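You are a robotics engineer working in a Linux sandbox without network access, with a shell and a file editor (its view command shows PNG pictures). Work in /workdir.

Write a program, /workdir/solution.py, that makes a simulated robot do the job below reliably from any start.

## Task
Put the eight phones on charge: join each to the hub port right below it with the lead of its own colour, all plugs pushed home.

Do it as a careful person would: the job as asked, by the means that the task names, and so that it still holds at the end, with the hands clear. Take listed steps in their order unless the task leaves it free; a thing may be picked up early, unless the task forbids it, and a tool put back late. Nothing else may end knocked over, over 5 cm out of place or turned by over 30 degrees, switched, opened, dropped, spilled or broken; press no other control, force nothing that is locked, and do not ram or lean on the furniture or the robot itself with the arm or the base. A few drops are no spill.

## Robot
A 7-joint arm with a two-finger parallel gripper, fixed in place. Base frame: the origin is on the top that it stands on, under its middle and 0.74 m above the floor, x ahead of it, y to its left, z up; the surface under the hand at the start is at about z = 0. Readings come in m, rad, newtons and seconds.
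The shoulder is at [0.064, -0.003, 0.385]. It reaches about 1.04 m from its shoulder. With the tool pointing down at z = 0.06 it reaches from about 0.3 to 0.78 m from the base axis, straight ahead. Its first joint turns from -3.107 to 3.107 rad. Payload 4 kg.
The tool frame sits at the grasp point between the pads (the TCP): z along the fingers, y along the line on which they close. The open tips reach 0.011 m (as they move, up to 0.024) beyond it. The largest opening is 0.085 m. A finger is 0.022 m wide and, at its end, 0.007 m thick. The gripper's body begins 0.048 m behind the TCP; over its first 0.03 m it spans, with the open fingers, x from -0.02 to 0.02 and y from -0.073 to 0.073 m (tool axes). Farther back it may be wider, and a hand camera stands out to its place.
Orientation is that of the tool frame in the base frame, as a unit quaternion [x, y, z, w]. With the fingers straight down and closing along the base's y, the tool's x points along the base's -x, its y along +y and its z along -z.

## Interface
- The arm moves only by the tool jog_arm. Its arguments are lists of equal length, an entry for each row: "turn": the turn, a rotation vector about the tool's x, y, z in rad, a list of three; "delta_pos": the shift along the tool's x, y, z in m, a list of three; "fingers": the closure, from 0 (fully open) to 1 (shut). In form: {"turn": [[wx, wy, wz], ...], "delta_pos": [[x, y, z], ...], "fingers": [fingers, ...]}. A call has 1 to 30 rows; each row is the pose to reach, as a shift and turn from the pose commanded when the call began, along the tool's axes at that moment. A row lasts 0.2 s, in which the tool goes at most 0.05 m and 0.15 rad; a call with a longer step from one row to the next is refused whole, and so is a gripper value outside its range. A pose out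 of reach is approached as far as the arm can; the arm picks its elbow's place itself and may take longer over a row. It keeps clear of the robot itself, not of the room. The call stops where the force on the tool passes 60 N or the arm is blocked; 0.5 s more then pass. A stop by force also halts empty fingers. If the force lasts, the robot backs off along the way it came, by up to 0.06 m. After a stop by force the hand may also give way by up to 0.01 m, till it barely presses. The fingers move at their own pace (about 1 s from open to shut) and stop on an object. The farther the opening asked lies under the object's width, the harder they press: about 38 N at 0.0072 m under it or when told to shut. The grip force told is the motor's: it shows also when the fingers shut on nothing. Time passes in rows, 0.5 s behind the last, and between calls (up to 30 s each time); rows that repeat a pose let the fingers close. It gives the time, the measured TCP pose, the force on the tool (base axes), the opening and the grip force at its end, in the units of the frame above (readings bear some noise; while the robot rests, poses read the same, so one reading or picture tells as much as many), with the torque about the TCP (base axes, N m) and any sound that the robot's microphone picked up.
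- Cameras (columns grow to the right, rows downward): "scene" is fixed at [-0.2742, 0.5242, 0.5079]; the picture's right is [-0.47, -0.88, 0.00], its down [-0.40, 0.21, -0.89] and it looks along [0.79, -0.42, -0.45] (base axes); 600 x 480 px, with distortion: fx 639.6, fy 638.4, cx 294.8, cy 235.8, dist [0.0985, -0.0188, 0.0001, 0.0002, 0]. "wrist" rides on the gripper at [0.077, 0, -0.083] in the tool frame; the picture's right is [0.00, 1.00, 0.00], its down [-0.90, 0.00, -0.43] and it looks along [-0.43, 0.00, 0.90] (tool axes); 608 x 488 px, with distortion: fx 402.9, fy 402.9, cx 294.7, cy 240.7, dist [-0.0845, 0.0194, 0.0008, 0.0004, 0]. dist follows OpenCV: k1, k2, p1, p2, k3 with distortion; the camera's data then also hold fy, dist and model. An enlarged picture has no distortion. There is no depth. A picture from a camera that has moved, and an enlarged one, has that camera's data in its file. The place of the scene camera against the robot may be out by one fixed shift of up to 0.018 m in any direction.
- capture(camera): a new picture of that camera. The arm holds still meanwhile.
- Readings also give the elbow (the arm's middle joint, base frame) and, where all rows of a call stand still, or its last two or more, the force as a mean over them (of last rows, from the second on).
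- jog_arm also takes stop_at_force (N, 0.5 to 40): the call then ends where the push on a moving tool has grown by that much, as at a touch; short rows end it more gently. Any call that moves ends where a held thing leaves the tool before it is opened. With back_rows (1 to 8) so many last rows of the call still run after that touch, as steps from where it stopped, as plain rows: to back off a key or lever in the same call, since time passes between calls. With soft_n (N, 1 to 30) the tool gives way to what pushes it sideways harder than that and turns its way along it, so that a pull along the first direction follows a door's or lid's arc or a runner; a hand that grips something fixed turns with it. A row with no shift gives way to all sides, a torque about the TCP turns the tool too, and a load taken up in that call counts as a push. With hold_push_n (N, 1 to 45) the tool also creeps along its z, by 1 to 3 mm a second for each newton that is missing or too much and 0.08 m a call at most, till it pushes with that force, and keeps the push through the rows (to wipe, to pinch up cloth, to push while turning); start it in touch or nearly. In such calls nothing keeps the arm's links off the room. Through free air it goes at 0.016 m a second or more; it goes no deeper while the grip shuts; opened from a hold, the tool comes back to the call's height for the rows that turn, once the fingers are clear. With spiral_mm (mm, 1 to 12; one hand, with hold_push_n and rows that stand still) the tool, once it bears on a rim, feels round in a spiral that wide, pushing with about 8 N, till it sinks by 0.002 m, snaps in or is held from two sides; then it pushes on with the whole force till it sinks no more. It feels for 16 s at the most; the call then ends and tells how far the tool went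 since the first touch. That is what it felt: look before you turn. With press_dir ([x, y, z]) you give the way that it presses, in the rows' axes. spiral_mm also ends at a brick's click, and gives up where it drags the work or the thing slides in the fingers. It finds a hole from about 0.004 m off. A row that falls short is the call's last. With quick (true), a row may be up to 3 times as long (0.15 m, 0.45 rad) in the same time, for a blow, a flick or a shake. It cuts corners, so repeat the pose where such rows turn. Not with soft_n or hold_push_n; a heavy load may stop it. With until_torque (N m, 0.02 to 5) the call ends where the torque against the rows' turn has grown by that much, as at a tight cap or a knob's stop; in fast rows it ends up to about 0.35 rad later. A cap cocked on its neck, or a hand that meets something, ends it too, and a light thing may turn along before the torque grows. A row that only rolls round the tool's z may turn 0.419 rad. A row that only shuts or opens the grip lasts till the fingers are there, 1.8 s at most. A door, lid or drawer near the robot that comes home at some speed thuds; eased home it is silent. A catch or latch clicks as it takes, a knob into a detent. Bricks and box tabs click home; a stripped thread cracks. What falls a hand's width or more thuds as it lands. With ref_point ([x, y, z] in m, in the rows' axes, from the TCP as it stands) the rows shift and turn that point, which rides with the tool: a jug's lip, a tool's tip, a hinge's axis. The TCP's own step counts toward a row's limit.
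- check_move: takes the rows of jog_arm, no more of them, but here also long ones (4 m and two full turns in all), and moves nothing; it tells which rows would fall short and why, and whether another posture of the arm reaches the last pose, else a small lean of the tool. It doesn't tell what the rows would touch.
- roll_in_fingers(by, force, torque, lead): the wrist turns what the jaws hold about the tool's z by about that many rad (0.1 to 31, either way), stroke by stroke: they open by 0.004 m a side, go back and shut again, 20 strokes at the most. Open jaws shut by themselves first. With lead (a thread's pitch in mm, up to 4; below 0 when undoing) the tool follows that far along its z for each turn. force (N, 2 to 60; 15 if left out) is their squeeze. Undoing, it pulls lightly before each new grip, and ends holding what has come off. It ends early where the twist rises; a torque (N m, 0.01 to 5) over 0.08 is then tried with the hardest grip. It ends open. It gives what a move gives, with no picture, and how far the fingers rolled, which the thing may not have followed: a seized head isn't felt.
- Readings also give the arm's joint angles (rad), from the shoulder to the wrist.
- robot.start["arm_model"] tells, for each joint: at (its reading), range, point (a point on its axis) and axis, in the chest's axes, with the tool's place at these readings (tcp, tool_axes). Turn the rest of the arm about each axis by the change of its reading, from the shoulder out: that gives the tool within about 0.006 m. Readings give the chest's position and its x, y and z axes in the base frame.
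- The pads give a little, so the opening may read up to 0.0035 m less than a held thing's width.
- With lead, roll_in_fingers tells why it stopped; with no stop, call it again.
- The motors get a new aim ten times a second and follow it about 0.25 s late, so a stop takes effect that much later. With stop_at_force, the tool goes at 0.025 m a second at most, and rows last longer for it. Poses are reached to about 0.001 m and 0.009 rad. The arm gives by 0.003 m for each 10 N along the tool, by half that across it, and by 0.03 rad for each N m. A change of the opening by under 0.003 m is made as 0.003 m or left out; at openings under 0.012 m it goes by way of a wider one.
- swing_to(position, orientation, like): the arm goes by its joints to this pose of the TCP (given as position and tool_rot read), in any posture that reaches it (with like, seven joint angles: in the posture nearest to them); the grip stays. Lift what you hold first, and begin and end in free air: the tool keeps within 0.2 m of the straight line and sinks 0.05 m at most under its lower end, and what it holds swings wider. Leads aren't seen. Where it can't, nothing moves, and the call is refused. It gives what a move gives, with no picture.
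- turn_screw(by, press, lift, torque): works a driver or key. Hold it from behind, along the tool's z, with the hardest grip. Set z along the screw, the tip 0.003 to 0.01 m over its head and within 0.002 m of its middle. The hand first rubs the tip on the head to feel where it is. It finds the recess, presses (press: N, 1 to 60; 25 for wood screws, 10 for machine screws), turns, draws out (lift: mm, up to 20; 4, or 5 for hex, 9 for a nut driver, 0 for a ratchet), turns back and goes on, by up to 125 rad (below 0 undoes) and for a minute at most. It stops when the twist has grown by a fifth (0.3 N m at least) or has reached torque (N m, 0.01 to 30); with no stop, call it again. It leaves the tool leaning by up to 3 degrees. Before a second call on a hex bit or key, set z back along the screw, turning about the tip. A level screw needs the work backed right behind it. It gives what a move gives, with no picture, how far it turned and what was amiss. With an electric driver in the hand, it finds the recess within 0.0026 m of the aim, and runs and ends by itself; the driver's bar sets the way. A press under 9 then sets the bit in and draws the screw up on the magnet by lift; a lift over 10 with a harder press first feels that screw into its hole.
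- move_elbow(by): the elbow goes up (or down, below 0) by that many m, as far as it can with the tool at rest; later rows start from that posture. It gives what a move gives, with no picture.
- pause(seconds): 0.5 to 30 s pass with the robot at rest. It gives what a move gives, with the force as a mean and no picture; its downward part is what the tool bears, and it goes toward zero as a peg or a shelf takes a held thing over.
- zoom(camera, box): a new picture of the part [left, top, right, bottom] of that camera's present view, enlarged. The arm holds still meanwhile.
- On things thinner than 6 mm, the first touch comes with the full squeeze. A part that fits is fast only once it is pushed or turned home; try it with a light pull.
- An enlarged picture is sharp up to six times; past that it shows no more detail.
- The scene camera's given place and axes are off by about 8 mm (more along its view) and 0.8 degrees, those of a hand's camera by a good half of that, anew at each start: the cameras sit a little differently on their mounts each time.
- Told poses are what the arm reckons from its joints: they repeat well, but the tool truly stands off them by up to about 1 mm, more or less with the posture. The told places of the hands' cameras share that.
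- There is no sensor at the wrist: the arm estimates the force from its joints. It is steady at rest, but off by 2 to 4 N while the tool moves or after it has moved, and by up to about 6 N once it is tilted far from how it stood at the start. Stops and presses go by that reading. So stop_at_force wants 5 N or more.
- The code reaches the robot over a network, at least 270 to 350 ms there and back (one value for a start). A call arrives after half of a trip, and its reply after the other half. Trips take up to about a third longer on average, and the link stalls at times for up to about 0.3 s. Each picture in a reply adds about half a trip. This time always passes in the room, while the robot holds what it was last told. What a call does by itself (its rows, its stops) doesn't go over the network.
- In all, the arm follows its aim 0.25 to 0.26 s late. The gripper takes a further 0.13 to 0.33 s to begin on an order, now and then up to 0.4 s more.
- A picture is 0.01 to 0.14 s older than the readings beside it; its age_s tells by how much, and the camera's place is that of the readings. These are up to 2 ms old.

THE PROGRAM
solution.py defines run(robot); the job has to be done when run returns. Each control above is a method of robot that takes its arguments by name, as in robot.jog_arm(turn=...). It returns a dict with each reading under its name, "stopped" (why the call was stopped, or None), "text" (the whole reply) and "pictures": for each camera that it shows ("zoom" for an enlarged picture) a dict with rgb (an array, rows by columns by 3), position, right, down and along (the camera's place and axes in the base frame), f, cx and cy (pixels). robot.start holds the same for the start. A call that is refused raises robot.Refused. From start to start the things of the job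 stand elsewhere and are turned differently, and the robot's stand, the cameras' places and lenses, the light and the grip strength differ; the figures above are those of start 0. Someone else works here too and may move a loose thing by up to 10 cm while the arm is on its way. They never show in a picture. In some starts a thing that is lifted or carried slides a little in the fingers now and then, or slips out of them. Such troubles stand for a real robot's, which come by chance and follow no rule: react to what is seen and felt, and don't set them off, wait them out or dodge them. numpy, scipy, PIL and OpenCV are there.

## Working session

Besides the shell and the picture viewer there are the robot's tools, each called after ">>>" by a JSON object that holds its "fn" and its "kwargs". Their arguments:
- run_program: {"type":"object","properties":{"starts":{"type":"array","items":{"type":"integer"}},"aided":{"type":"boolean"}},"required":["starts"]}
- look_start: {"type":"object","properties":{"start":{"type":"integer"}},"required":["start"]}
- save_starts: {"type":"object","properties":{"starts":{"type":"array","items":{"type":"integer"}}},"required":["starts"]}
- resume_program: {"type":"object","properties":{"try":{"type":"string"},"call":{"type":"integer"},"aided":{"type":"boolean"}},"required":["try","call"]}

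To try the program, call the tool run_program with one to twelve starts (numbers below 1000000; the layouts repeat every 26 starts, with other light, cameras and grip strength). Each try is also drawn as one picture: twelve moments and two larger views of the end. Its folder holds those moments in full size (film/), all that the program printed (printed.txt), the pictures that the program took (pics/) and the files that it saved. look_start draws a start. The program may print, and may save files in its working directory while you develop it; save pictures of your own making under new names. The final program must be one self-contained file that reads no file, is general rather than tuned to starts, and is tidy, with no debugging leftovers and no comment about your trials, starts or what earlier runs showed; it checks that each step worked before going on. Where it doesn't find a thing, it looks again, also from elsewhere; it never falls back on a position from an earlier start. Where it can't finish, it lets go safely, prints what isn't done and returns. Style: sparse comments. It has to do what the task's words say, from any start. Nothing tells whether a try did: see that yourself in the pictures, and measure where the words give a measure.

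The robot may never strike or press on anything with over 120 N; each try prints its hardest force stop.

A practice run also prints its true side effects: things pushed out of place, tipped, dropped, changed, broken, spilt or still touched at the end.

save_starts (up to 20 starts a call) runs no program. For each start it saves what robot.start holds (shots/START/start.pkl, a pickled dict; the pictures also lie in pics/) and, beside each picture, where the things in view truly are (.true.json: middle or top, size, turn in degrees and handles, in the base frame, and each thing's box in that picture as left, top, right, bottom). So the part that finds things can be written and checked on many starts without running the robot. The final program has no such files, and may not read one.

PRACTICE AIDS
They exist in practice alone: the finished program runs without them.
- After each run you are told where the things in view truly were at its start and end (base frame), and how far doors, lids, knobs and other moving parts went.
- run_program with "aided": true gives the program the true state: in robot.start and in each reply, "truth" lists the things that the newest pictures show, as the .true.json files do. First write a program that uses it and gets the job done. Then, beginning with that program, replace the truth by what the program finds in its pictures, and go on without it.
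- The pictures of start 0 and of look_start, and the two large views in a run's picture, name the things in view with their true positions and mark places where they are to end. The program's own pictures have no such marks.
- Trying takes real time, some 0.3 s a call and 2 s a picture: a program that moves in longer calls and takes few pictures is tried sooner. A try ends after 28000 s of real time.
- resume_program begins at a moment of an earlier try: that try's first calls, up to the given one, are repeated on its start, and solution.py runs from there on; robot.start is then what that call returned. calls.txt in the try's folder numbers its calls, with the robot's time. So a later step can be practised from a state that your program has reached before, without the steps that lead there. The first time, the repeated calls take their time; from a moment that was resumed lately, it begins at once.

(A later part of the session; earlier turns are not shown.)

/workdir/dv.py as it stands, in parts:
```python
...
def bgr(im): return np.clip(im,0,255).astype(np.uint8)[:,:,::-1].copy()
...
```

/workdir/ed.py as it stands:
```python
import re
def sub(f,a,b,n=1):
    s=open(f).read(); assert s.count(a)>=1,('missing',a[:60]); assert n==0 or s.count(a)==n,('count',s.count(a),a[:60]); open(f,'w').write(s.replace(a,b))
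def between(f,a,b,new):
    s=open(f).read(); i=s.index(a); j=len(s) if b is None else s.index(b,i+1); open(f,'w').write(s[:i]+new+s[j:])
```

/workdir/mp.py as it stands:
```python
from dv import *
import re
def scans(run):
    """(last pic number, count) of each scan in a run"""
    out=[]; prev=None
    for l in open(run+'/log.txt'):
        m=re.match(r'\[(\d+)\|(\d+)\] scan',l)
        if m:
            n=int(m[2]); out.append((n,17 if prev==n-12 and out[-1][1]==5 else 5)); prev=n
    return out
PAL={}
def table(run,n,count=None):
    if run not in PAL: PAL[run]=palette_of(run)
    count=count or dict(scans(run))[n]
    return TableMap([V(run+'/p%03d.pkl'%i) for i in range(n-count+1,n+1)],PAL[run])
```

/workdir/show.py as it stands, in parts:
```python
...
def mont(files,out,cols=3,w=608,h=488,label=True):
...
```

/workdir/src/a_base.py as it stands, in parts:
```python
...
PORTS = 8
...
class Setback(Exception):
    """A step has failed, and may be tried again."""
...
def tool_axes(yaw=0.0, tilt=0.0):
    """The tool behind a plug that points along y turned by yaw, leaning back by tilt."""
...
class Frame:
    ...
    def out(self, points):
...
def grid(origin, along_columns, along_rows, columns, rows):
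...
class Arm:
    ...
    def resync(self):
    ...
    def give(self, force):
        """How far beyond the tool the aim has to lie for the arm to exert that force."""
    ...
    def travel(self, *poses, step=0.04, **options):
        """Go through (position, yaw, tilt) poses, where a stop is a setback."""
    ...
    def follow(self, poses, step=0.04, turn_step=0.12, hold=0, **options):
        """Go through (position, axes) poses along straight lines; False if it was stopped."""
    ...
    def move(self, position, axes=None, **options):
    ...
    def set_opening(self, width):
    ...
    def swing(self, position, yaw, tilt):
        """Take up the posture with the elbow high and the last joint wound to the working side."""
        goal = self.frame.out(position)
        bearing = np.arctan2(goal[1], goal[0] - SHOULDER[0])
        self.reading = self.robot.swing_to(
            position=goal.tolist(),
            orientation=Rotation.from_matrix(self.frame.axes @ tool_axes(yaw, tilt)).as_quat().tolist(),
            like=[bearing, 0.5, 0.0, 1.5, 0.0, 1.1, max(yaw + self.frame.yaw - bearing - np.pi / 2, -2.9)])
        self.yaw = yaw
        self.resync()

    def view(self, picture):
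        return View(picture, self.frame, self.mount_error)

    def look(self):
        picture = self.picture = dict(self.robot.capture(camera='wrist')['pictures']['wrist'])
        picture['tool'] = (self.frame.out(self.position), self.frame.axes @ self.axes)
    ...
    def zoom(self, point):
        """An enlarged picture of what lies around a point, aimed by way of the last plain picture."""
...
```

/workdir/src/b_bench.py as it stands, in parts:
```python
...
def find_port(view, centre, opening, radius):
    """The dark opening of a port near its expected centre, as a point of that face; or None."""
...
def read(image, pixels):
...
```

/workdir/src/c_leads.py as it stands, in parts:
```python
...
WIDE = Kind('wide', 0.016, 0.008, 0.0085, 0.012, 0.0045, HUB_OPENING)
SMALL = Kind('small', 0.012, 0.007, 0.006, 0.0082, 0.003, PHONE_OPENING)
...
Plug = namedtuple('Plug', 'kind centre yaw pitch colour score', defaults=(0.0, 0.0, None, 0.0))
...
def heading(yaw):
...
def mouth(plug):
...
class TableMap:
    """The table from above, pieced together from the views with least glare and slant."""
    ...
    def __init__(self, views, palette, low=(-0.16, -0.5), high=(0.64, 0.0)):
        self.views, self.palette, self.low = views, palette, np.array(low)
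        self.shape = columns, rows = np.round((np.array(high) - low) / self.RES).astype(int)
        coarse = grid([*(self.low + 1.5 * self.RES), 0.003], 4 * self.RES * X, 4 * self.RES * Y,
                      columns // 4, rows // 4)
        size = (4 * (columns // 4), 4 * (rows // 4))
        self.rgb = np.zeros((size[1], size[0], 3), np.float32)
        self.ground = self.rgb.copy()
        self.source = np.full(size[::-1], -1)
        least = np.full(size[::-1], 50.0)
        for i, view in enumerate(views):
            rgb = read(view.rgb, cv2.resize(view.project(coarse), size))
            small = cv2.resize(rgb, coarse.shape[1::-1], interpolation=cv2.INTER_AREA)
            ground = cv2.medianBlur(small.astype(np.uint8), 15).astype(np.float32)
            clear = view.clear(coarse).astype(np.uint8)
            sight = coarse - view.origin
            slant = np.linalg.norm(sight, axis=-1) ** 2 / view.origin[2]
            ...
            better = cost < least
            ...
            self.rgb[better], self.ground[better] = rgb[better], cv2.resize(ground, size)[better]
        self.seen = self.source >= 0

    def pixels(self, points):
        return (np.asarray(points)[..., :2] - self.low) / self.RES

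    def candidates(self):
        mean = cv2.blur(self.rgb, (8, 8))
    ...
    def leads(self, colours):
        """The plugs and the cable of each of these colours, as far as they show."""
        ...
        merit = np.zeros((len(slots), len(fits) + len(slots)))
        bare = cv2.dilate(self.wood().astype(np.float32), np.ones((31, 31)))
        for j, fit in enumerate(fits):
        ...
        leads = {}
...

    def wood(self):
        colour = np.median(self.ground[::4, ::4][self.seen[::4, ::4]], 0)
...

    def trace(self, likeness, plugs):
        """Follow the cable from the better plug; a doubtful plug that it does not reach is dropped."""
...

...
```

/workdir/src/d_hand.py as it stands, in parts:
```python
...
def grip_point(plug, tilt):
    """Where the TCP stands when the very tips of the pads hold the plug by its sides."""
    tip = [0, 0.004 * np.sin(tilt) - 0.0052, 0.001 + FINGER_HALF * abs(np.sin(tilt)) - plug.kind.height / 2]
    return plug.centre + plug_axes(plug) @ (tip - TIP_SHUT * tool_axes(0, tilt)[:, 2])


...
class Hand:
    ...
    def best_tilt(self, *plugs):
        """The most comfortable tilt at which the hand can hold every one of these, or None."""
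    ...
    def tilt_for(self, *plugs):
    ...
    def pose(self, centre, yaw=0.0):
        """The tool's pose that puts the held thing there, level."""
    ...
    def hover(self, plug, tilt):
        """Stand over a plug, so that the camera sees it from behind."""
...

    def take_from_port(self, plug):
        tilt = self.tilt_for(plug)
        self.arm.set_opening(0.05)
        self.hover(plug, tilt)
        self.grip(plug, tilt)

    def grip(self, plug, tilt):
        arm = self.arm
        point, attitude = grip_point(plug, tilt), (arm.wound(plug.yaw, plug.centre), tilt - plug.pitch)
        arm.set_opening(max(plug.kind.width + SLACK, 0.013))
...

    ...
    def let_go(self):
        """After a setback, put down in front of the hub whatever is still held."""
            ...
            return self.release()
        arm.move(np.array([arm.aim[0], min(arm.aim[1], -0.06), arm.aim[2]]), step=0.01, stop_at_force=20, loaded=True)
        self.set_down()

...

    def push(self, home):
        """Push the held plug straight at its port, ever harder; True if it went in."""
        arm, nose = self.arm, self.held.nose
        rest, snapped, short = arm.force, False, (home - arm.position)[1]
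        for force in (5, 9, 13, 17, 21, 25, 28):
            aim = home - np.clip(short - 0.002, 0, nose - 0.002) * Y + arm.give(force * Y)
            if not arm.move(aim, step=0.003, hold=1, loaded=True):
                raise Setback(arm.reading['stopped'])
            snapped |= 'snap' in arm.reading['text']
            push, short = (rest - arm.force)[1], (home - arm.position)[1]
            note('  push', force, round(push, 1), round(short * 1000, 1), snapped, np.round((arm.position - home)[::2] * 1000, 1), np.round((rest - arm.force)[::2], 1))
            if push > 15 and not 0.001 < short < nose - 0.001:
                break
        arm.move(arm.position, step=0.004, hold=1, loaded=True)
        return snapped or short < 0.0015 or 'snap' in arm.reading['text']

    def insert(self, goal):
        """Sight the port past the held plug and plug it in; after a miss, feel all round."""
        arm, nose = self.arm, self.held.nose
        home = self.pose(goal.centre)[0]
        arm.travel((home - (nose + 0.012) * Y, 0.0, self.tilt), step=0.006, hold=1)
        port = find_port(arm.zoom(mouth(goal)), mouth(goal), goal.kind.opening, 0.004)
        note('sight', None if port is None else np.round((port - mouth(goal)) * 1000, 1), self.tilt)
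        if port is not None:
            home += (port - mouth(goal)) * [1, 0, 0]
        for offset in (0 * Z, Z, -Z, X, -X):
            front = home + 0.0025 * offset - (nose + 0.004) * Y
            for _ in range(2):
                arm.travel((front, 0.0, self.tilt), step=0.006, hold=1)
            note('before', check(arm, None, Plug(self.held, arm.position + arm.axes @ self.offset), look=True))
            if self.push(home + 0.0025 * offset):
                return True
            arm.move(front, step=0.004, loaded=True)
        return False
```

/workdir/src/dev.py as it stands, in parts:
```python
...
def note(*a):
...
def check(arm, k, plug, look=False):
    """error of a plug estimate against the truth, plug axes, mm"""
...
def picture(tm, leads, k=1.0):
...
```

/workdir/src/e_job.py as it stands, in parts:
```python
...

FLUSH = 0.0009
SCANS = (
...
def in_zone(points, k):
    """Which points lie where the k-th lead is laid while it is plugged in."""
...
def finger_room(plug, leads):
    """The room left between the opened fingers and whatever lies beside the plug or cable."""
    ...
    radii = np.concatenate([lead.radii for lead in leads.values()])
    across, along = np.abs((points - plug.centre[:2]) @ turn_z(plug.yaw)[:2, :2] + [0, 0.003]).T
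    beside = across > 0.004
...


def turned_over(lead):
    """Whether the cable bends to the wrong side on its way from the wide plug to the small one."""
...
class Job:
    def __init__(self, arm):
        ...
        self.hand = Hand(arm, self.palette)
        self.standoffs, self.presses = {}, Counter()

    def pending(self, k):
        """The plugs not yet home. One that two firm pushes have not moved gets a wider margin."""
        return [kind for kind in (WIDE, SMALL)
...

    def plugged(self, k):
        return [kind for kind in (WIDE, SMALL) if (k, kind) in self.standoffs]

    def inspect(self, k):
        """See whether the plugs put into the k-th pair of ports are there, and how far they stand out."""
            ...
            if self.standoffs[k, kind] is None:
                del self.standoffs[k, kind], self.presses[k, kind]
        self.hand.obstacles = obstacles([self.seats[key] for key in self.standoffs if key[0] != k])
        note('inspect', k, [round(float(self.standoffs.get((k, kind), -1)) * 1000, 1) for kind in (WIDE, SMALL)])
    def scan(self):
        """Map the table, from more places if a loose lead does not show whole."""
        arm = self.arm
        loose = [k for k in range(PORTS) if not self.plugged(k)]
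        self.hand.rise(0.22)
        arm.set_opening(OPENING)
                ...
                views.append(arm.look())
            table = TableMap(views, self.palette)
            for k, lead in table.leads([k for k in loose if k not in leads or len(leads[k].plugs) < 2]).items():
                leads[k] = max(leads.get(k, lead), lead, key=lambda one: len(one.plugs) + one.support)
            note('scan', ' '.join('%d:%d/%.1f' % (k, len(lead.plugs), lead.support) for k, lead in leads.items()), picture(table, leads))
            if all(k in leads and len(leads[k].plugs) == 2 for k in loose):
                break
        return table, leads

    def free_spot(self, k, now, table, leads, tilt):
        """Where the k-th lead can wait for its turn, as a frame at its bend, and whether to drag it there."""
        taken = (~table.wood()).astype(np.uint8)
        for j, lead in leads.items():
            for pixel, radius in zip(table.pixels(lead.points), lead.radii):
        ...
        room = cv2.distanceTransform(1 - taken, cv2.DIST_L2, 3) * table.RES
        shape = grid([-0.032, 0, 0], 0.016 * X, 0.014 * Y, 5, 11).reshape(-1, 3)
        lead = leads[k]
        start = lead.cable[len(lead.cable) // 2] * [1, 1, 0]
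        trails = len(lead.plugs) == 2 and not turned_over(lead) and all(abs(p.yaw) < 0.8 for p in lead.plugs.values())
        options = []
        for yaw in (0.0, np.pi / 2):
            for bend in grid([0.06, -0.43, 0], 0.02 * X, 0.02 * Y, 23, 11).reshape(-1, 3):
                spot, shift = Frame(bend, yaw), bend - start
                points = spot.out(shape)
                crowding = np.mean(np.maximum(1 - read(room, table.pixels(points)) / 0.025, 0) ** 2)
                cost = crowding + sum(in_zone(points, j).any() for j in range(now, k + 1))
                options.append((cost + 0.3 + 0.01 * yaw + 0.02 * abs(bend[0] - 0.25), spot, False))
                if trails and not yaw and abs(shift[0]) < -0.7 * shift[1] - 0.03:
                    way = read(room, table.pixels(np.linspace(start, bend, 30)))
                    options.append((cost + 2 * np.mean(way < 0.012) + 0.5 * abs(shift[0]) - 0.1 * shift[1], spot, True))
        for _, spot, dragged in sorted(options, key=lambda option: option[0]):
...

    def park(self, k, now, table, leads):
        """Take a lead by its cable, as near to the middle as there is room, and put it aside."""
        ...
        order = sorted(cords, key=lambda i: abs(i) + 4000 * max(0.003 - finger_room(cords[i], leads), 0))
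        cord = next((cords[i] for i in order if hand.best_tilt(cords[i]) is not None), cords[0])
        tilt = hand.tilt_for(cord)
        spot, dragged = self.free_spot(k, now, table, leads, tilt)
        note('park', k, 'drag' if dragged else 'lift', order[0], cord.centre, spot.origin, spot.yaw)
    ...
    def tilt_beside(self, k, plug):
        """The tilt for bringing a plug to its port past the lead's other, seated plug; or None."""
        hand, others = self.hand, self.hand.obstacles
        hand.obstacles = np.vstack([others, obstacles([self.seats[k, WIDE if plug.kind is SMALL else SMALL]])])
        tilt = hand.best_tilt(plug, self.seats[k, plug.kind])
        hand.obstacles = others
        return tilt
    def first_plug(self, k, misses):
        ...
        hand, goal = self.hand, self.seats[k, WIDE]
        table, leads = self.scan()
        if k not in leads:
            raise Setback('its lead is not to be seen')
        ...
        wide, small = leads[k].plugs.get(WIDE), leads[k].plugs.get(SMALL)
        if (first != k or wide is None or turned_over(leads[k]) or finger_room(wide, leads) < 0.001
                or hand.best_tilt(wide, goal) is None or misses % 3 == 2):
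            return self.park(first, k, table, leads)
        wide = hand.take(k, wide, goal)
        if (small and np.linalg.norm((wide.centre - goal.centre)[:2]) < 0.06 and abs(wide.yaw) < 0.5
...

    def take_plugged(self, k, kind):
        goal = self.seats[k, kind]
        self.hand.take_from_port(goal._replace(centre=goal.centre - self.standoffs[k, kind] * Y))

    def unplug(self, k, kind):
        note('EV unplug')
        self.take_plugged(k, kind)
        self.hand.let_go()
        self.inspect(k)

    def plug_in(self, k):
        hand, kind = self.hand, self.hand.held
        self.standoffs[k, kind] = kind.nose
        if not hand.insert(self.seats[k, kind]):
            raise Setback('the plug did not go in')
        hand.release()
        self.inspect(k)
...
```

View /workdir/v/m.jpg

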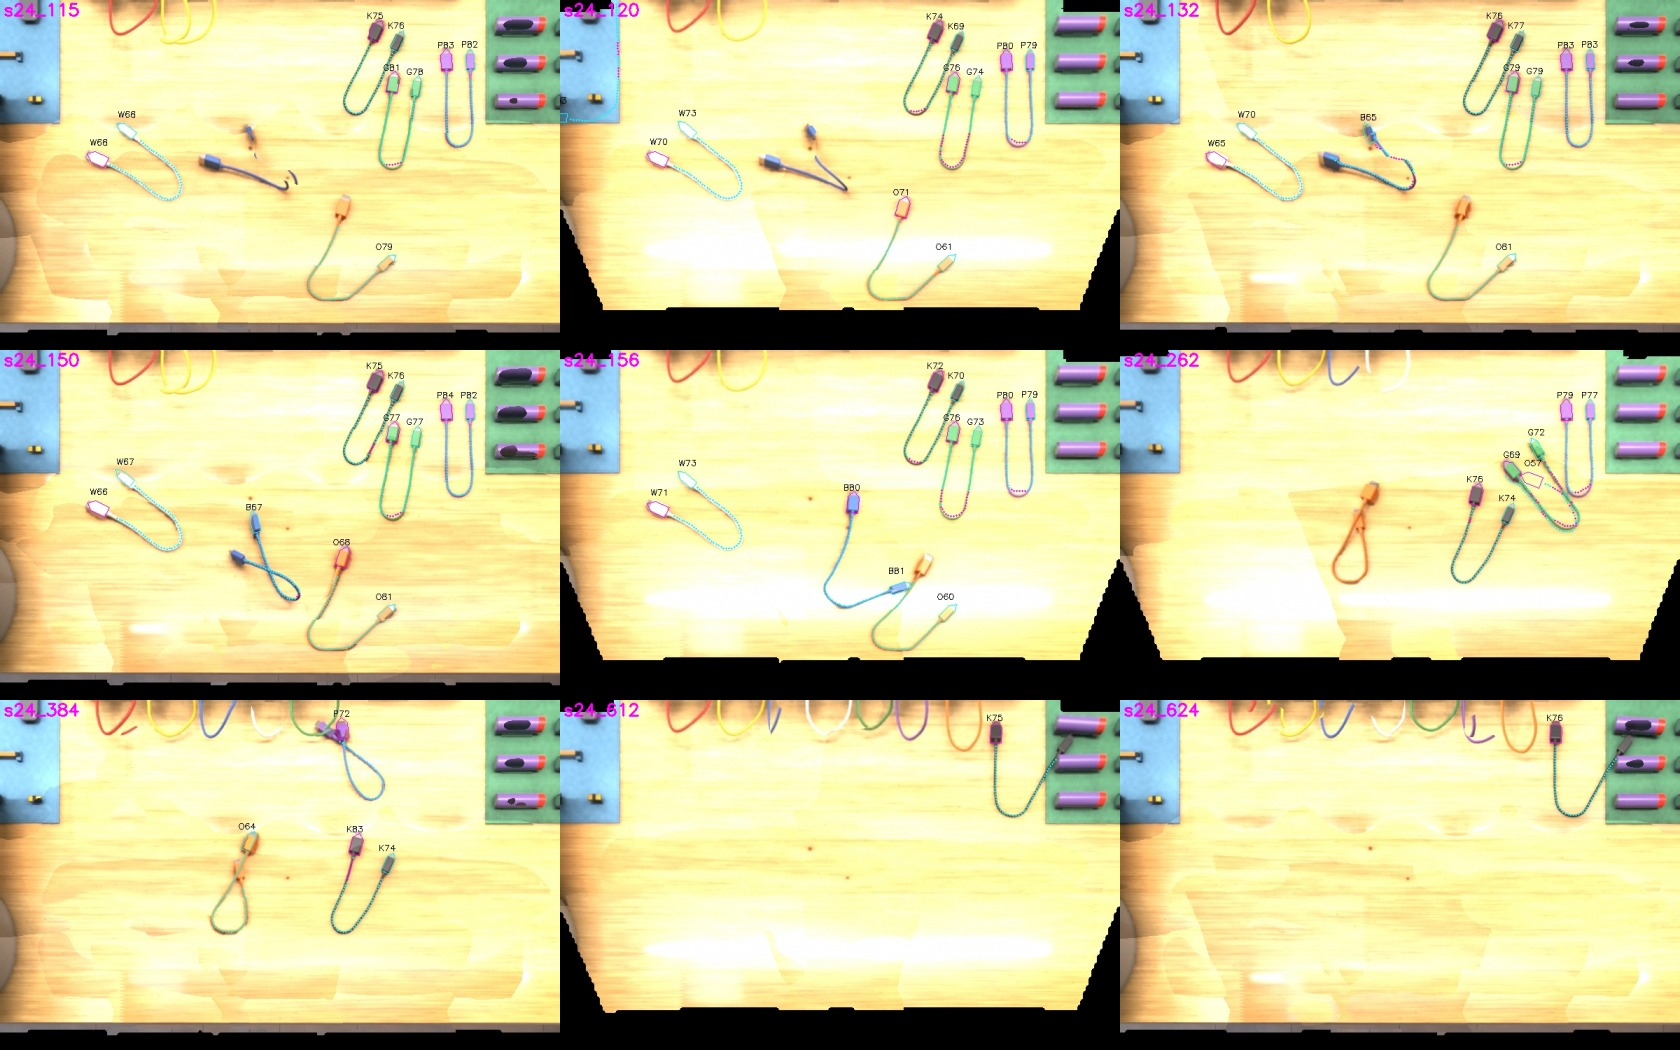

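```bash
cd /workdir && python3 - <<'E'
import sys; sys.path.insert(0,'/workdir')
from ed import *
f='src/a_base.py'
between(f,"        self.reading = self.robot.swing_to(","    def view(self",'''        try:
            self.reading = self.robot.swing_to(
                position=goal.tolist(),
                orientation=Rotation.from_matrix(self.frame.axes @ tool_axes(yaw, tilt)).as_quat().tolist(),
                like=[bearing, 0.5, 0.0, 1.5, 0.0, 1.1, max(yaw + self.frame.yaw - bearing - np.pi / 2, -2.9)])
        except self.robot.Refused:
            note('EV no swing')
            return self.travel((position, yaw, tilt))
        self.yaw = yaw
        self.resync()

''')
f='src/c_leads.py'
sub(f,"        self.seen = self.source >= 0\n","""        self.seen = self.source >= 0
        step = np.log(self.ground + 25) - np.log(np.median(self.ground[self.seen][::16], 0) + 25)
        level = step.mean(2)
        self.wood = self.seen & (np.linalg.norm(step - level[..., None], axis=2) < 0.2) & (level > -0.7)
        self.off_wood = ndimage.distance_transform_edt(~self.wood).astype(np.float32) * self.RES
""")
between(f,"    def wood(self):","    def trace(",'''    def cluttered(self, plug):
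        """Whether a finger beside the plug would come down among the other things on the table."""
        fingers = plug.centre + np.outer([-1, 1], (plug.kind.width / 2 + 0.011) * heading(plug.yaw + np.pi / 2))
        return read(self.off_wood, self.pixels(np.minimum(fingers, [np.inf, -0.04, 0]))).max() > 0.016

''')
sub(f,"bare = cv2.dilate(self.wood().astype(np.float32), np.ones((31, 31)))","bare = np.float32(self.off_wood < 0.015)")
f='src/d_hand.py'
sub(f,"0.004 * np.sin(tilt) - 0.0052","0.011 * max(np.sin(tilt), 0) - 0.0083")
between(f,"    def take_from_port(self, plug):","    def grip(",'''    def take_from_port(self, plug):
        """Grip a plug that is in its port, far enough back to leave room for a cable in front."""
        tilt = self.tilt_for(plug)
        self.arm.set_opening(0.05)
        self.hover(plug, tilt)
        self.grip(plug, tilt, -0.003 * Y - 0.0015 * Z)

''')
sub(f,"    def grip(self, plug, tilt):","    def grip(self, plug, tilt, shift=0.0):")
sub(f,"point, attitude = grip_point(plug, tilt), (","point, attitude = grip_point(plug, tilt) + shift, (")
sub(f,"        arm.move(np.array([arm.aim[0], min(arm.aim[1], -0.06), arm.aim[2]]), step=0.01, stop_at_force=20, loaded=True)\n",
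"""        back = arm.aim - max(arm.aim[1] + 0.06, 0) * Y
        arm.follow([(back, arm.aim_axes), (back + 0.01 * X, arm.aim_axes)], step=0.01, stop_at_force=20, loaded=True)
""")
between(f,"    def push(self, home):",None,'''    def push(self, home):
        """Push the held plug straight at its port, ever harder; True if it went in."""
        arm, nose = self.arm, self.held.nose
        rest, snapped, short = arm.force, False, (home - arm.position)[1]
        for force in (5, 9, 13, 17, 21, 25, 28):
            aim = home - np.clip(short - 0.002, 0, nose - 0.002) * Y + arm.give(force * Y)
            if not arm.move(aim, step=0.003, hold=1, loaded=True):
                raise Setback(arm.reading['stopped'])
            snapped |= 'snap' in arm.reading['text']
            push, short = (rest - arm.force)[1], (home - arm.position)[1]
            note('  push', force, round(push, 1), round(short * 1000, 1), snapped, np.round((arm.position - home)[::2] * 1000, 1), np.round((rest - arm.force)[::2], 1))
            if (push > 14 and short > nose - 0.001) or (push > 18 and short < -0.0005):
                break
        arm.move(arm.position, step=0.004, hold=1, loaded=True)
        if snapped or 'snap' in arm.reading['text']:
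            return True
        if short < 0.002 and not self.holds_fast():
            raise Setback('the plug has shifted in the fingers')
        return short < 0.002

    def holds_fast(self):
        """Whether the held plug withstands a light pull."""
        arm, start = self.arm, self.arm.position
        pull = arm.give(-6 * Y)
        arm.move(start + pull, step=0.003, hold=2, loaded=True)
        followed = (arm.position - start)[1] / pull[1]
        note('EV pull', followed)
        arm.move(start, step=0.003, hold=1, loaded=True)
        return followed < 0.6

    def insert(self, goal):
        """Sight the port past the held plug and plug it in; after a miss, feel all round."""
        arm, nose = self.arm, self.held.nose
        home = self.pose(goal.centre)[0]
        arm.travel((home - (nose + 0.012) * Y, 0.0, self.tilt), step=0.006, hold=1)
        port = find_port(arm.zoom(mouth(goal)), mouth(goal), goal.kind.opening, 0.004)
        note('sight', None if port is None else np.round((port - mouth(goal)) * 1000, 1), self.tilt)
        if port is not None:
            home += port - mouth(goal)
        else:
            # The last lead's loop may hang over the port: brush it aside.
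            sweep = home - nose * Y + [[0, -0.03, 0], [0.028, -0.03, 0], [0.028, -0.004, 0], [-0.006, -0.004, 0]]
            arm.travel(*[(point, 0.0, self.tilt) for point in sweep], step=0.008)
        for offset in (0 * Z, Z, -Z, X, -X):
            front = home + 0.0025 * offset - (nose + 0.004) * Y
            for _ in range(2):
                arm.travel((front, 0.0, self.tilt), step=0.006, hold=1)
            note('before', check(arm, None, Plug(self.held, arm.position + arm.axes @ self.offset), look=True))
            if self.push(home + 0.0025 * offset):
                return True
            arm.move(front, step=0.004, loaded=True)
        return False
''')
f='src/e_job.py'
sub(f,"FLUSH = 0.0009","FLUSH = 0.0004")
sub(f,"[:2, :2] + [0, 0.003])","[:2, :2] + [0, 0.006])")
sub(f,"self.standoffs, self.presses = {}, Counter()","self.table, self.standoffs = None, {}\n        self.presses, self.unplugs = Counter(), Counter()")
between(f,'        """The plugs not yet home.',"    def plugged(",'''        """The plugs not yet home. One that has had a second, firm push gets a wider margin."""
        return [kind for kind in (WIDE, SMALL)
                if self.standoffs.get((k, kind), np.inf) > FLUSH + 0.0004 * self.presses[k, kind]]

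    def forget(self, k, kind):
        del self.standoffs[k, kind], self.presses[k, kind]

''')
sub(f,"                del self.standoffs[k, kind], self.presses[k, kind]\n","                self.forget(k, kind)\n")
sub(f,"            table = TableMap(views, self.palette)\n            for k, lead in table.leads([k for k in loose if k not in leads or len(leads[k].plugs) < 2]).items():",
      "            self.table = TableMap(views, self.palette)\n            for k, lead in self.table.leads(doubtful).items():")
sub(f,"        loose = [k for k in range(PORTS) if not self.plugged(k)]\n","        doubtful = [k for k in range(PORTS) if not self.plugged(k)]\n")
sub(f,"picture(table, leads))\n            if all(k in leads and len(leads[k].plugs) == 2 for k in loose):\n                break\n        return table, leads",
      "picture(self.table, leads))\n            doubtful = [k for k in doubtful if k not in leads or len(leads[k].plugs) < 2]\n            if not doubtful:\n                break\n        return leads")
sub(f,"def free_spot(self, k, now, table, leads, tilt):","def free_spot(self, k, now, leads, tilt):")
sub(f,"        taken = (~table.wood()).astype(np.uint8)\n","        table = self.table\n        taken = (~table.wood).astype(np.uint8)\n")
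sub(f,"        shape = grid([-0.032, 0, 0], 0.016 * X, 0.014 * Y, 5, 11).reshape(-1, 3)\n",
      "        shape = grid([-0.033, 0, 0], 0.011 * X, 0.014 * Y, 7, 11).reshape(-1, 3)\n        splayed = shape * (1 + np.outer(shape[:, 1], 5 * X))\n")
between(f,"                points = spot.out(shape)\n","                if trails and not yaw","""                options.append((cost(spot.out(splayed)) + 0.3 + 0.01 * yaw + 0.02 * abs(bend[0] - 0.25), spot, False))
""")
sub(f,"options.append((cost + 2 * np.mean(way < 0.012) + 0.5 * abs(shift[0]) - 0.1 * shift[1], spot, True))",
      "effort = 2 * np.mean(way < 0.012) + 0.5 * abs(shift[0]) - 0.1 * shift[1]\n                    options.append((cost(spot.out(shape)) + effort, spot, True))")
sub(f,"        options = []\n","""
        def cost(points):
            crowding = np.mean(np.maximum(1 - read(room, table.pixels(points)) / 0.025, 0) ** 2)
            return 2 * crowding + sum(in_zone(points, j).any() for j in range(now, k + 1))

        options = []
""")
sub(f,"def park(self, k, now, table, leads):","def park(self, k, now, leads):")
sub(f,"        cord = next((cords[i] for i in order if hand.best_tilt(cords[i]) is not None), cords[0])\n",
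      "        cord = next((cords[i] for i in order\n                     if not self.table.cluttered(cords[i]) and hand.best_tilt(cords[i]) is not None), cords[0])\n")
sub(f,"self.free_spot(k, now, table, leads, tilt)","self.free_spot(k, now, leads, tilt)")
sub(f,"        table, leads = self.scan()\n","        leads = self.scan()\n")
sub(f,"""        if (first != k or wide is None or turned_over(leads[k]) or finger_room(wide, leads) < 0.001
                or hand.best_tilt(wide, goal) is None or misses % 3 == 2):
            return self.park(first, k, table, leads)
""","""        if (first != k or wide is None or misses % 3 == 2 or self.unplugs[k] > 1 or turned_over(leads[k])
                or finger_room(wide, leads) < 0.001 or self.table.cluttered(wide) or hand.best_tilt(wide, goal) is None):
            self.unplugs[first] = 0
            return self.park(first, k, leads)
""")
sub(f,"""        hand, others = self.hand, self.hand.obstacles
""","""        hand, others = self.hand, self.hand.obstacles
        if self.table.cluttered(plug):
            return None
""")
between(f,"    def take_plugged(self","    def plug_in(",'''    def take_plugged(self, k, kind):
        goal = self.seats[k, kind]
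        try:
            self.hand.take_from_port(goal._replace(centre=goal.centre - self.standoffs[k, kind] * Y))
        finally:
            if self.arm.width < kind.width / 2:
                self.forget(k, kind)

    def unplug(self, k, kind):
        note('EV unplug')
        self.unplugs[k] += 1
        self.take_plugged(k, kind)
        self.hand.let_go()
        self.inspect(k)

''')
E
sed -n '/def free_spot/,/def park/p' src/e_job.py; cat > t23.py <<'E'
from mp import *
ims=[]
for run,n in (('runs/032_start24',612),('runs/032_start22',41),('runs/032_start18',160),('runs/032_start14',117)):
    tm=table(run,n); im=bgr(tm.rgb); im[tm.off_wood>0]//=2; im[tm.off_wood>.016,2]=255; ims.append(im[::-1].copy())
mont(ims,'v/m.jpg',2,640,400)
E
python3 t23.py
```

```text
    def free_spot(self, k, now, leads, tilt):
        """Where the k-th lead can wait for its turn, as a frame at its bend, and whether to drag it there."""
        table = self.table
        taken = (~table.wood).astype(np.uint8)
        for j, lead in leads.items():
            for pixel, radius in zip(table.pixels(lead.points), lead.radii):
                if j != k:
                    cv2.circle(taken, pixel.astype(int), int(radius / table.RES) + 2, 1, -1)
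        room = cv2.distanceTransform(1 - taken, cv2.DIST_L2, 3) * table.RES
        shape = grid([-0.033, 0, 0], 0.011 * X, 0.014 * Y, 7, 11).reshape(-1, 3)
        splayed = shape * (1 + np.outer(shape[:, 1], 5 * X))
        lead = leads[k]
        start = lead.cable[len(lead.cable) // 2] * [1, 1, 0]
        trails = len(lead.plugs) == 2 and not turned_over(lead) and all(abs(p.yaw) < 0.8 for p in lead.plugs.values())

        def cost(points):
            crowding = np.mean(np.maximum(1 - read(room, table.pixels(points)) / 0.025, 0) ** 2)
            return 2 * crowding + sum(in_zone(points, j).any() for j in range(now, k + 1))

        options = []
        for yaw in (0.0, np.pi / 2):
            for bend in grid([0.06, -0.43, 0], 0.02 * X, 0.02 * Y, 23, 11).reshape(-1, 3):
                spot, shift = Frame(bend, yaw), bend - start
                options.append((cost(spot.out(splayed)) + 0.3 + 0.01 * yaw + 0.02 * abs(bend[0] - 0.25), spot, False))
                if trails and not yaw and abs(shift[0]) < -0.7 * shift[1] - 0.03:
                    way = read(room, table.pixels(np.linspace(start, bend, 30)))
                    effort = 2 * np.mean(way < 0.012) + 0.5 * abs(shift[0]) - 0.1 * shift[1]
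                    options.append((cost(spot.out(shape)) + effort, spot, True))
        for _, spot, dragged in sorted(options, key=lambda option: option[0]):
            wide = Plug(WIDE, spot.out([-0.02, 0.12, 0.004]), spot.yaw)
            if (self.hand.can_hold(Plug(CORD, spot.origin + 0.002 * Z, spot.yaw + np.pi / 2), tilt)
                    and self.hand.best_tilt(wide, self.seats[k, WIDE]) is not None):
                return spot, dragged
        raise Setback('there is no room to put a lead aside')

    def park(self, k, now, leads):
```

View /workdir/v/m.jpg

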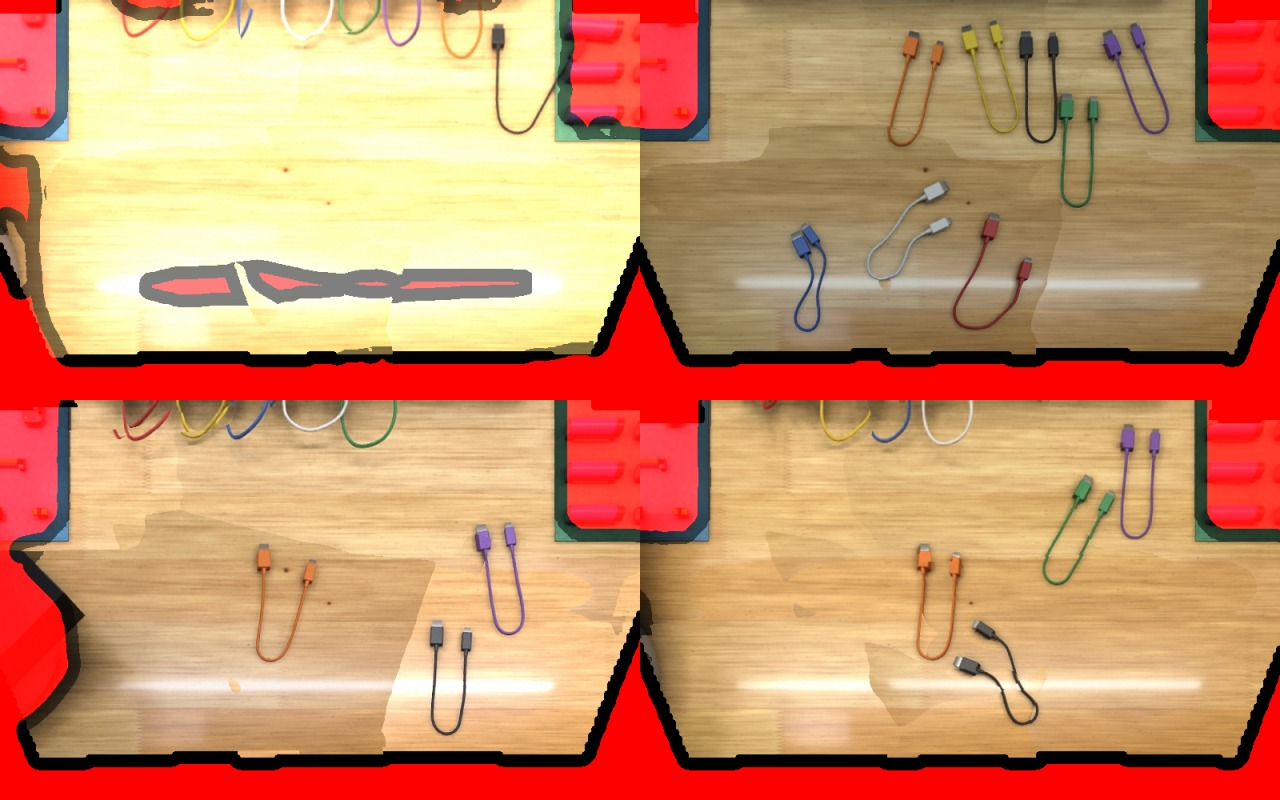

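```bash
cd /workdir && wc -l src/*.py && cat src/a_base.py
```

```text
  289 src/a_base.py
  239 src/b_bench.py
  390 src/c_leads.py
  256 src/d_hand.py
   52 src/dev.py
  293 src/e_job.py
 1519 total
"""Join eight phones to the hub ports below them, each with the lead of its colour.

The bench frame has its origin on the table under the first hub port: x runs along the
hub, y into the ports, z up. The hand works with its camera behind the plug.
"""
from collections import Counter, namedtuple

import cv2
import numpy as np
from scipy import ndimage
from scipy.optimize import least_squares, linear_sum_assignment
from scipy.spatial.transform import Rotation

X, Y, Z = np.eye(3)

PORTS = 8
PITCH = 0.066
HUB_PORT = np.array([0.0, 0.0, 0.032])
PHONE_PORT = np.array([0.0, 0.054, 0.0788])
HUB_OPENING = (0.0133, 0.0057)
PHONE_OPENING = (0.0096, 0.0037)

OPENING = 0.0853
TIP_SHUT = 0.0238
TIP_OPEN = 0.011
FINGER_HALF = 0.011
FINGER_THICK = 0.0073
SHOULDER = np.array([0.06, 0.0, 0.385])
WRIST_TO_TCP = 0.3095
WRIST_REACH = (0.267, 0.725)
JOINT_STIFFNESS = np.array([820.0] * 4 + [440.0] * 3)


class Trouble(Exception):
    """The job cannot go on."""


class Setback(Exception):
    """A step has failed, and may be tried again."""


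def turn_z(angle):
    return Rotation.from_rotvec(angle * Z).as_matrix()


def wrap(angle):
    return (angle + np.pi) % (2 * np.pi) - np.pi


def tool_axes(yaw=0.0, tilt=0.0):
    """The tool behind a plug that points along y turned by yaw, leaning back by tilt."""
    z = np.array([0.0, np.sin(tilt), -np.cos(tilt)])
    x = np.array([0.0, -np.cos(tilt), -np.sin(tilt)])
    return turn_z(yaw) @ np.column_stack([x, np.cross(z, x), z])


class Frame:
    def __init__(self, origin=(0.0, 0.0, 0.0), yaw=0.0):
        self.origin, self.yaw = np.array(origin, float), float(yaw)
        self.axes = turn_z(yaw)

    def out(self, points):
        return np.asarray(points) @ self.axes.T + self.origin

    def into(self, points):
        return (np.asarray(points) - self.origin) @ self.axes


class View:
    """A wrist picture, with its camera placed in a given frame and its mount corrected."""

    def __init__(self, picture, frame, mount_error):
        self.picture = picture
        self.rgb = picture['rgb']
        told = np.column_stack([picture[k] for k in ('right', 'down', 'along')])
        self.origin = frame.into(picture['position'] + told @ mount_error[:3])
        self.axes = frame.axes.T @ told @ Rotation.from_rotvec(mount_error[3:]).as_matrix()
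        self.focal = np.array([picture['f'], picture.get('fy', picture['f'])])
        self.centre = np.array([picture['cx'], picture['cy']])
        self.dist = np.array(picture.get('dist', np.zeros(5)), float)

    def project(self, points):
        p = (np.asarray(points) - self.origin) @ self.axes
        depth = np.maximum(p[..., 2], 1e-3)
        x, y = np.clip(p[..., 0] / depth, -1.3, 1.3), np.clip(p[..., 1] / depth, -1.3, 1.3)
        k1, k2, p1, p2, k3 = self.dist
        r = x * x + y * y
        gain = 1 + r * (k1 + r * (k2 + r * k3))
        xy = np.stack([x * gain + 2 * p1 * x * y + p2 * (r + 2 * x * x),
                       y * gain + p1 * (r + 2 * y * y) + 2 * p2 * x * y], -1)
        return xy * self.focal + self.centre

    def sample(self, points, image=None):
        return read(self.rgb if image is None else image, self.project(points))

    def clear(self, points):
        """Which points fall in the picture and clear of the open fingers."""
        at = self.project(points)
        height, width = self.rgb.shape[:2]
        inside = (at > 3).all(-1) & (at[..., 0] < width - 4) & (at[..., 1] < height - 4)
        across, down = np.moveaxis((at - self.centre) / self.focal, -1, 0)
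        tip_row, left, right = self.picture.get('fingers', (np.inf, 0, 0))
        return inside & ((down < tip_row) | ((across > left) & (across < right)))


def grid(origin, along_columns, along_rows, columns, rows):
    return (np.asarray(origin) + np.arange(columns)[None, :, None] * along_columns
            + np.arange(rows)[:, None, None] * along_rows)


class Arm:
    """Moves in the working frame, and keeps track of the commanded pose."""

    def __init__(self, robot):
        self.robot = robot
        self.reading = robot.start
        self.frame = Frame()
        self.mount_error = np.zeros(6)
        self.calibrated = False
        self.closure = 0.0
        self.yaw = 0.0
        self.picture = None
        self.resync()

    @property
    def position(self):
        return self.frame.into(self.reading['position'])

    @property
    def axes(self):
        return self.frame.axes.T @ Rotation.from_quat(self.reading['tool_rot']).as_matrix()

    @property
    def tilt(self):
        return float(np.arcsin(self.axes[:, 2] @ turn_z(self.yaw) @ Y))

    @property
    def force(self):
        return np.array(self.reading['force']) @ self.frame.axes

    @property
    def width(self):
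        return self.reading['gripper_width']

    def use_frame(self, frame):
        self.yaw += self.frame.yaw - frame.yaw
        self.frame = frame
        self.resync()

    def resync(self):
        self.aim, self.aim_axes, self.doubt = self.position, self.axes, 1.0

    def give(self, force):
        """How far beyond the tool the aim has to lie for the arm to exert that force."""
        model, reading = self.robot.start['arm_model'], self.reading
        turn, shift, levers = np.eye(3), np.array(reading['chest position']), np.zeros((7, 3))
        for i, angle in enumerate(np.subtract(reading['joint angles'], model['at'])):
            point, axis = turn @ model['point'][i] + shift, turn @ model['axis'][i]
            levers[i] = np.cross(axis, reading['position'] - point) @ self.frame.axes
            step = Rotation.from_rotvec(angle * axis).as_matrix()
            turn, shift = step @ turn, step @ (shift - point) + point
        return (levers @ force / JOINT_STIFFNESS) @ levers

    def stretch(self, position, axes):
        """How far the wrist would be outside its range of reach; at most 0 within it."""
        wrist = self.frame.out(np.asarray(position) - axes[:, 2] * WRIST_TO_TCP)
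        distance = np.linalg.norm(wrist - SHOULDER)
        return max(WRIST_REACH[0] - distance, distance - WRIST_REACH[1])

    def within_reach(self, position, axes):
        """The pose, leant about the fingertips toward or from the shoulder as far as the reach demands."""
        outward = (position - self.frame.into(SHOULDER)) * [1, 1, 0]
        pivot = np.cross(outward, Z) / np.linalg.norm(outward) * np.sign(np.linalg.norm(outward) - 0.5)
        for angle in np.arange(0, 0.8, 0.004):
            leant = Rotation.from_rotvec(angle * pivot).as_matrix() @ axes
            shifted = position + 0.02 * (axes - leant)[:, 2]
            if self.stretch(shifted, leant) < 0:
                break
        return shifted, leant

    def wound(self, yaw, position):
        """The yaw, counted the way round that the last joint can turn."""
        outward = position - self.frame.into(SHOULDER)
        least = np.arctan2(outward[1], outward[0]) - np.pi / 2 - 0.4
        return least + (yaw - least) % (2 * np.pi)

    def travel(self, *poses, step=0.04, **options):
        """Go through (position, yaw, tilt) poses, where a stop is a setback."""
        path, last = [], np.r_[self.aim, self.yaw, self.tilt]
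        for position, yaw, tilt in poses:
            goal = np.r_[position, yaw, tilt]
            count = max(np.linalg.norm((goal - last)[:3]) / step, np.linalg.norm((goal - last)[3:]) / 0.11)
            path += [(state[:3], tool_axes(*state[3:])) for state in np.linspace(last, goal, int(count) + 2)[1:]]
            last = goal
        if not self.follow(path, **options):
            raise Setback(self.reading['stopped'])

    def follow(self, poses, step=0.04, turn_step=0.12, hold=0, **options):
        """Go through (position, axes) poses along straight lines; False if it was stopped."""
        rows = []
        position, axes = self.aim, self.aim_axes
        for pose in poses:
            goal, goal_axes = self.within_reach(*pose)
            shift = goal - position
            turn = Rotation.from_matrix(goal_axes @ axes.T).as_rotvec()
            count = int(max(1, np.ceil(np.linalg.norm(shift) / step),
                            np.ceil(np.linalg.norm(turn) / turn_step)))
            rows += [(position + shift * t, Rotation.from_rotvec(turn * t).as_matrix() @ axes)
                     for t in np.arange(1, count + 1) / count]
            position, axes = rows[-1]
        rows += rows[-1:] * hold
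        while rows:
            count = 1
            while count < min(len(rows), 30) and np.trace(rows[count][1] @ self.aim_axes.T) > -0.5:
                count += 1
            if not self.jog(rows[:count], **options):
                return False
            rows = rows[count:]
        return True

    def jog(self, rows, loaded=False, **options):
        start, start_axes = self.aim, self.aim_axes
        self.reading = self.robot.jog_arm(
            turn=[Rotation.from_matrix(start_axes.T @ axes).as_rotvec().tolist() for _, axes in rows],
            delta_pos=[((position - start) @ start_axes).tolist() for position, _ in rows],
            fingers=[self.closure] * len(rows), **options)
        self.aim, self.aim_axes = rows[-1]
        self.yaw += wrap(np.arctan2(-self.axes[1, 1], -self.axes[0, 1]) - self.yaw)
        if self.reading['stopped']:
            self.resync()
            return False
        if not loaded:
            self.doubt += 0.02 + (np.linalg.norm(self.aim - start) / 0.15) ** 2
            error = self.position - self.aim
            gain = 1.0 if np.linalg.norm(error) > 0.003 else self.doubt / (self.doubt + 1)
            self.doubt = max(self.doubt * (1 - gain), 0.1)
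            self.aim = self.aim + gain * error
            lean = Rotation.from_matrix(self.axes @ self.aim_axes.T).as_rotvec()
            gain = 1.0 if np.linalg.norm(lean) > 0.03 else 0.3
            self.aim_axes = Rotation.from_rotvec(gain * lean).as_matrix() @ self.aim_axes
        return True

    def move(self, position, axes=None, **options):
        return self.follow([(position, self.aim_axes if axes is None else axes)], **options)

    def set_opening(self, width):
        self.closure = float(np.clip(1 - width / OPENING, 0, 1))

    def swing(self, position, yaw, tilt):
        """Take up the posture with the elbow high and the last joint wound to the working side."""
        goal = self.frame.out(position)
        bearing = np.arctan2(goal[1], goal[0] - SHOULDER[0])
        try:
            self.reading = self.robot.swing_to(
                position=goal.tolist(),
                orientation=Rotation.from_matrix(self.frame.axes @ tool_axes(yaw, tilt)).as_quat().tolist(),
                like=[bearing, 0.5, 0.0, 1.5, 0.0, 1.1, max(yaw + self.frame.yaw - bearing - np.pi / 2, -2.9)])
        except self.robot.Refused:
            note('EV no swing')
            return self.travel((position, yaw, tilt))
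        self.yaw = yaw
        self.resync()

    def view(self, picture):
        return View(picture, self.frame, self.mount_error)

    def look(self):
        picture = self.picture = dict(self.robot.capture(camera='wrist')['pictures']['wrist'])
        picture['tool'] = (self.frame.out(self.position), self.frame.axes @ self.axes)
        view = self.view(picture)
        tip = TIP_OPEN + (TIP_SHUT - TIP_OPEN) * np.sqrt(max(1 - self.width / OPENING, 0))
        margin = 0.002 if self.calibrated else 0.012
        corners = np.array([[FINGER_HALF, 0, tip + margin],
                            [-FINGER_HALF, margin - self.width / 2, tip],
                            [-FINGER_HALF, self.width / 2 - margin, tip]])
        at = (view.project(self.position + corners @ self.axes.T) - view.centre) / view.focal
        picture['fingers'] = (at[0, 1], at[1, 0], at[2, 0])
        return view

    def zoom(self, point):
        """An enlarged picture of what lies around a point, aimed by way of the last plain picture."""
        origin, axes = self.picture['tool']
        view = View(self.picture, Frame(), self.mount_error)
        point = origin + axes @ ((point - self.position) @ self.axes)
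        size = np.array(view.rgb.shape[1::-1])
        half = size * min(0.026 / np.linalg.norm(point - view.origin), 0.4)
        middle = np.clip(view.project(point), half, size - half)
        box = np.round(np.r_[middle - half, middle + half]).astype(int).tolist()
        return self.view(self.robot.zoom(camera='wrist', box=box)['pictures']['zoom'])
```

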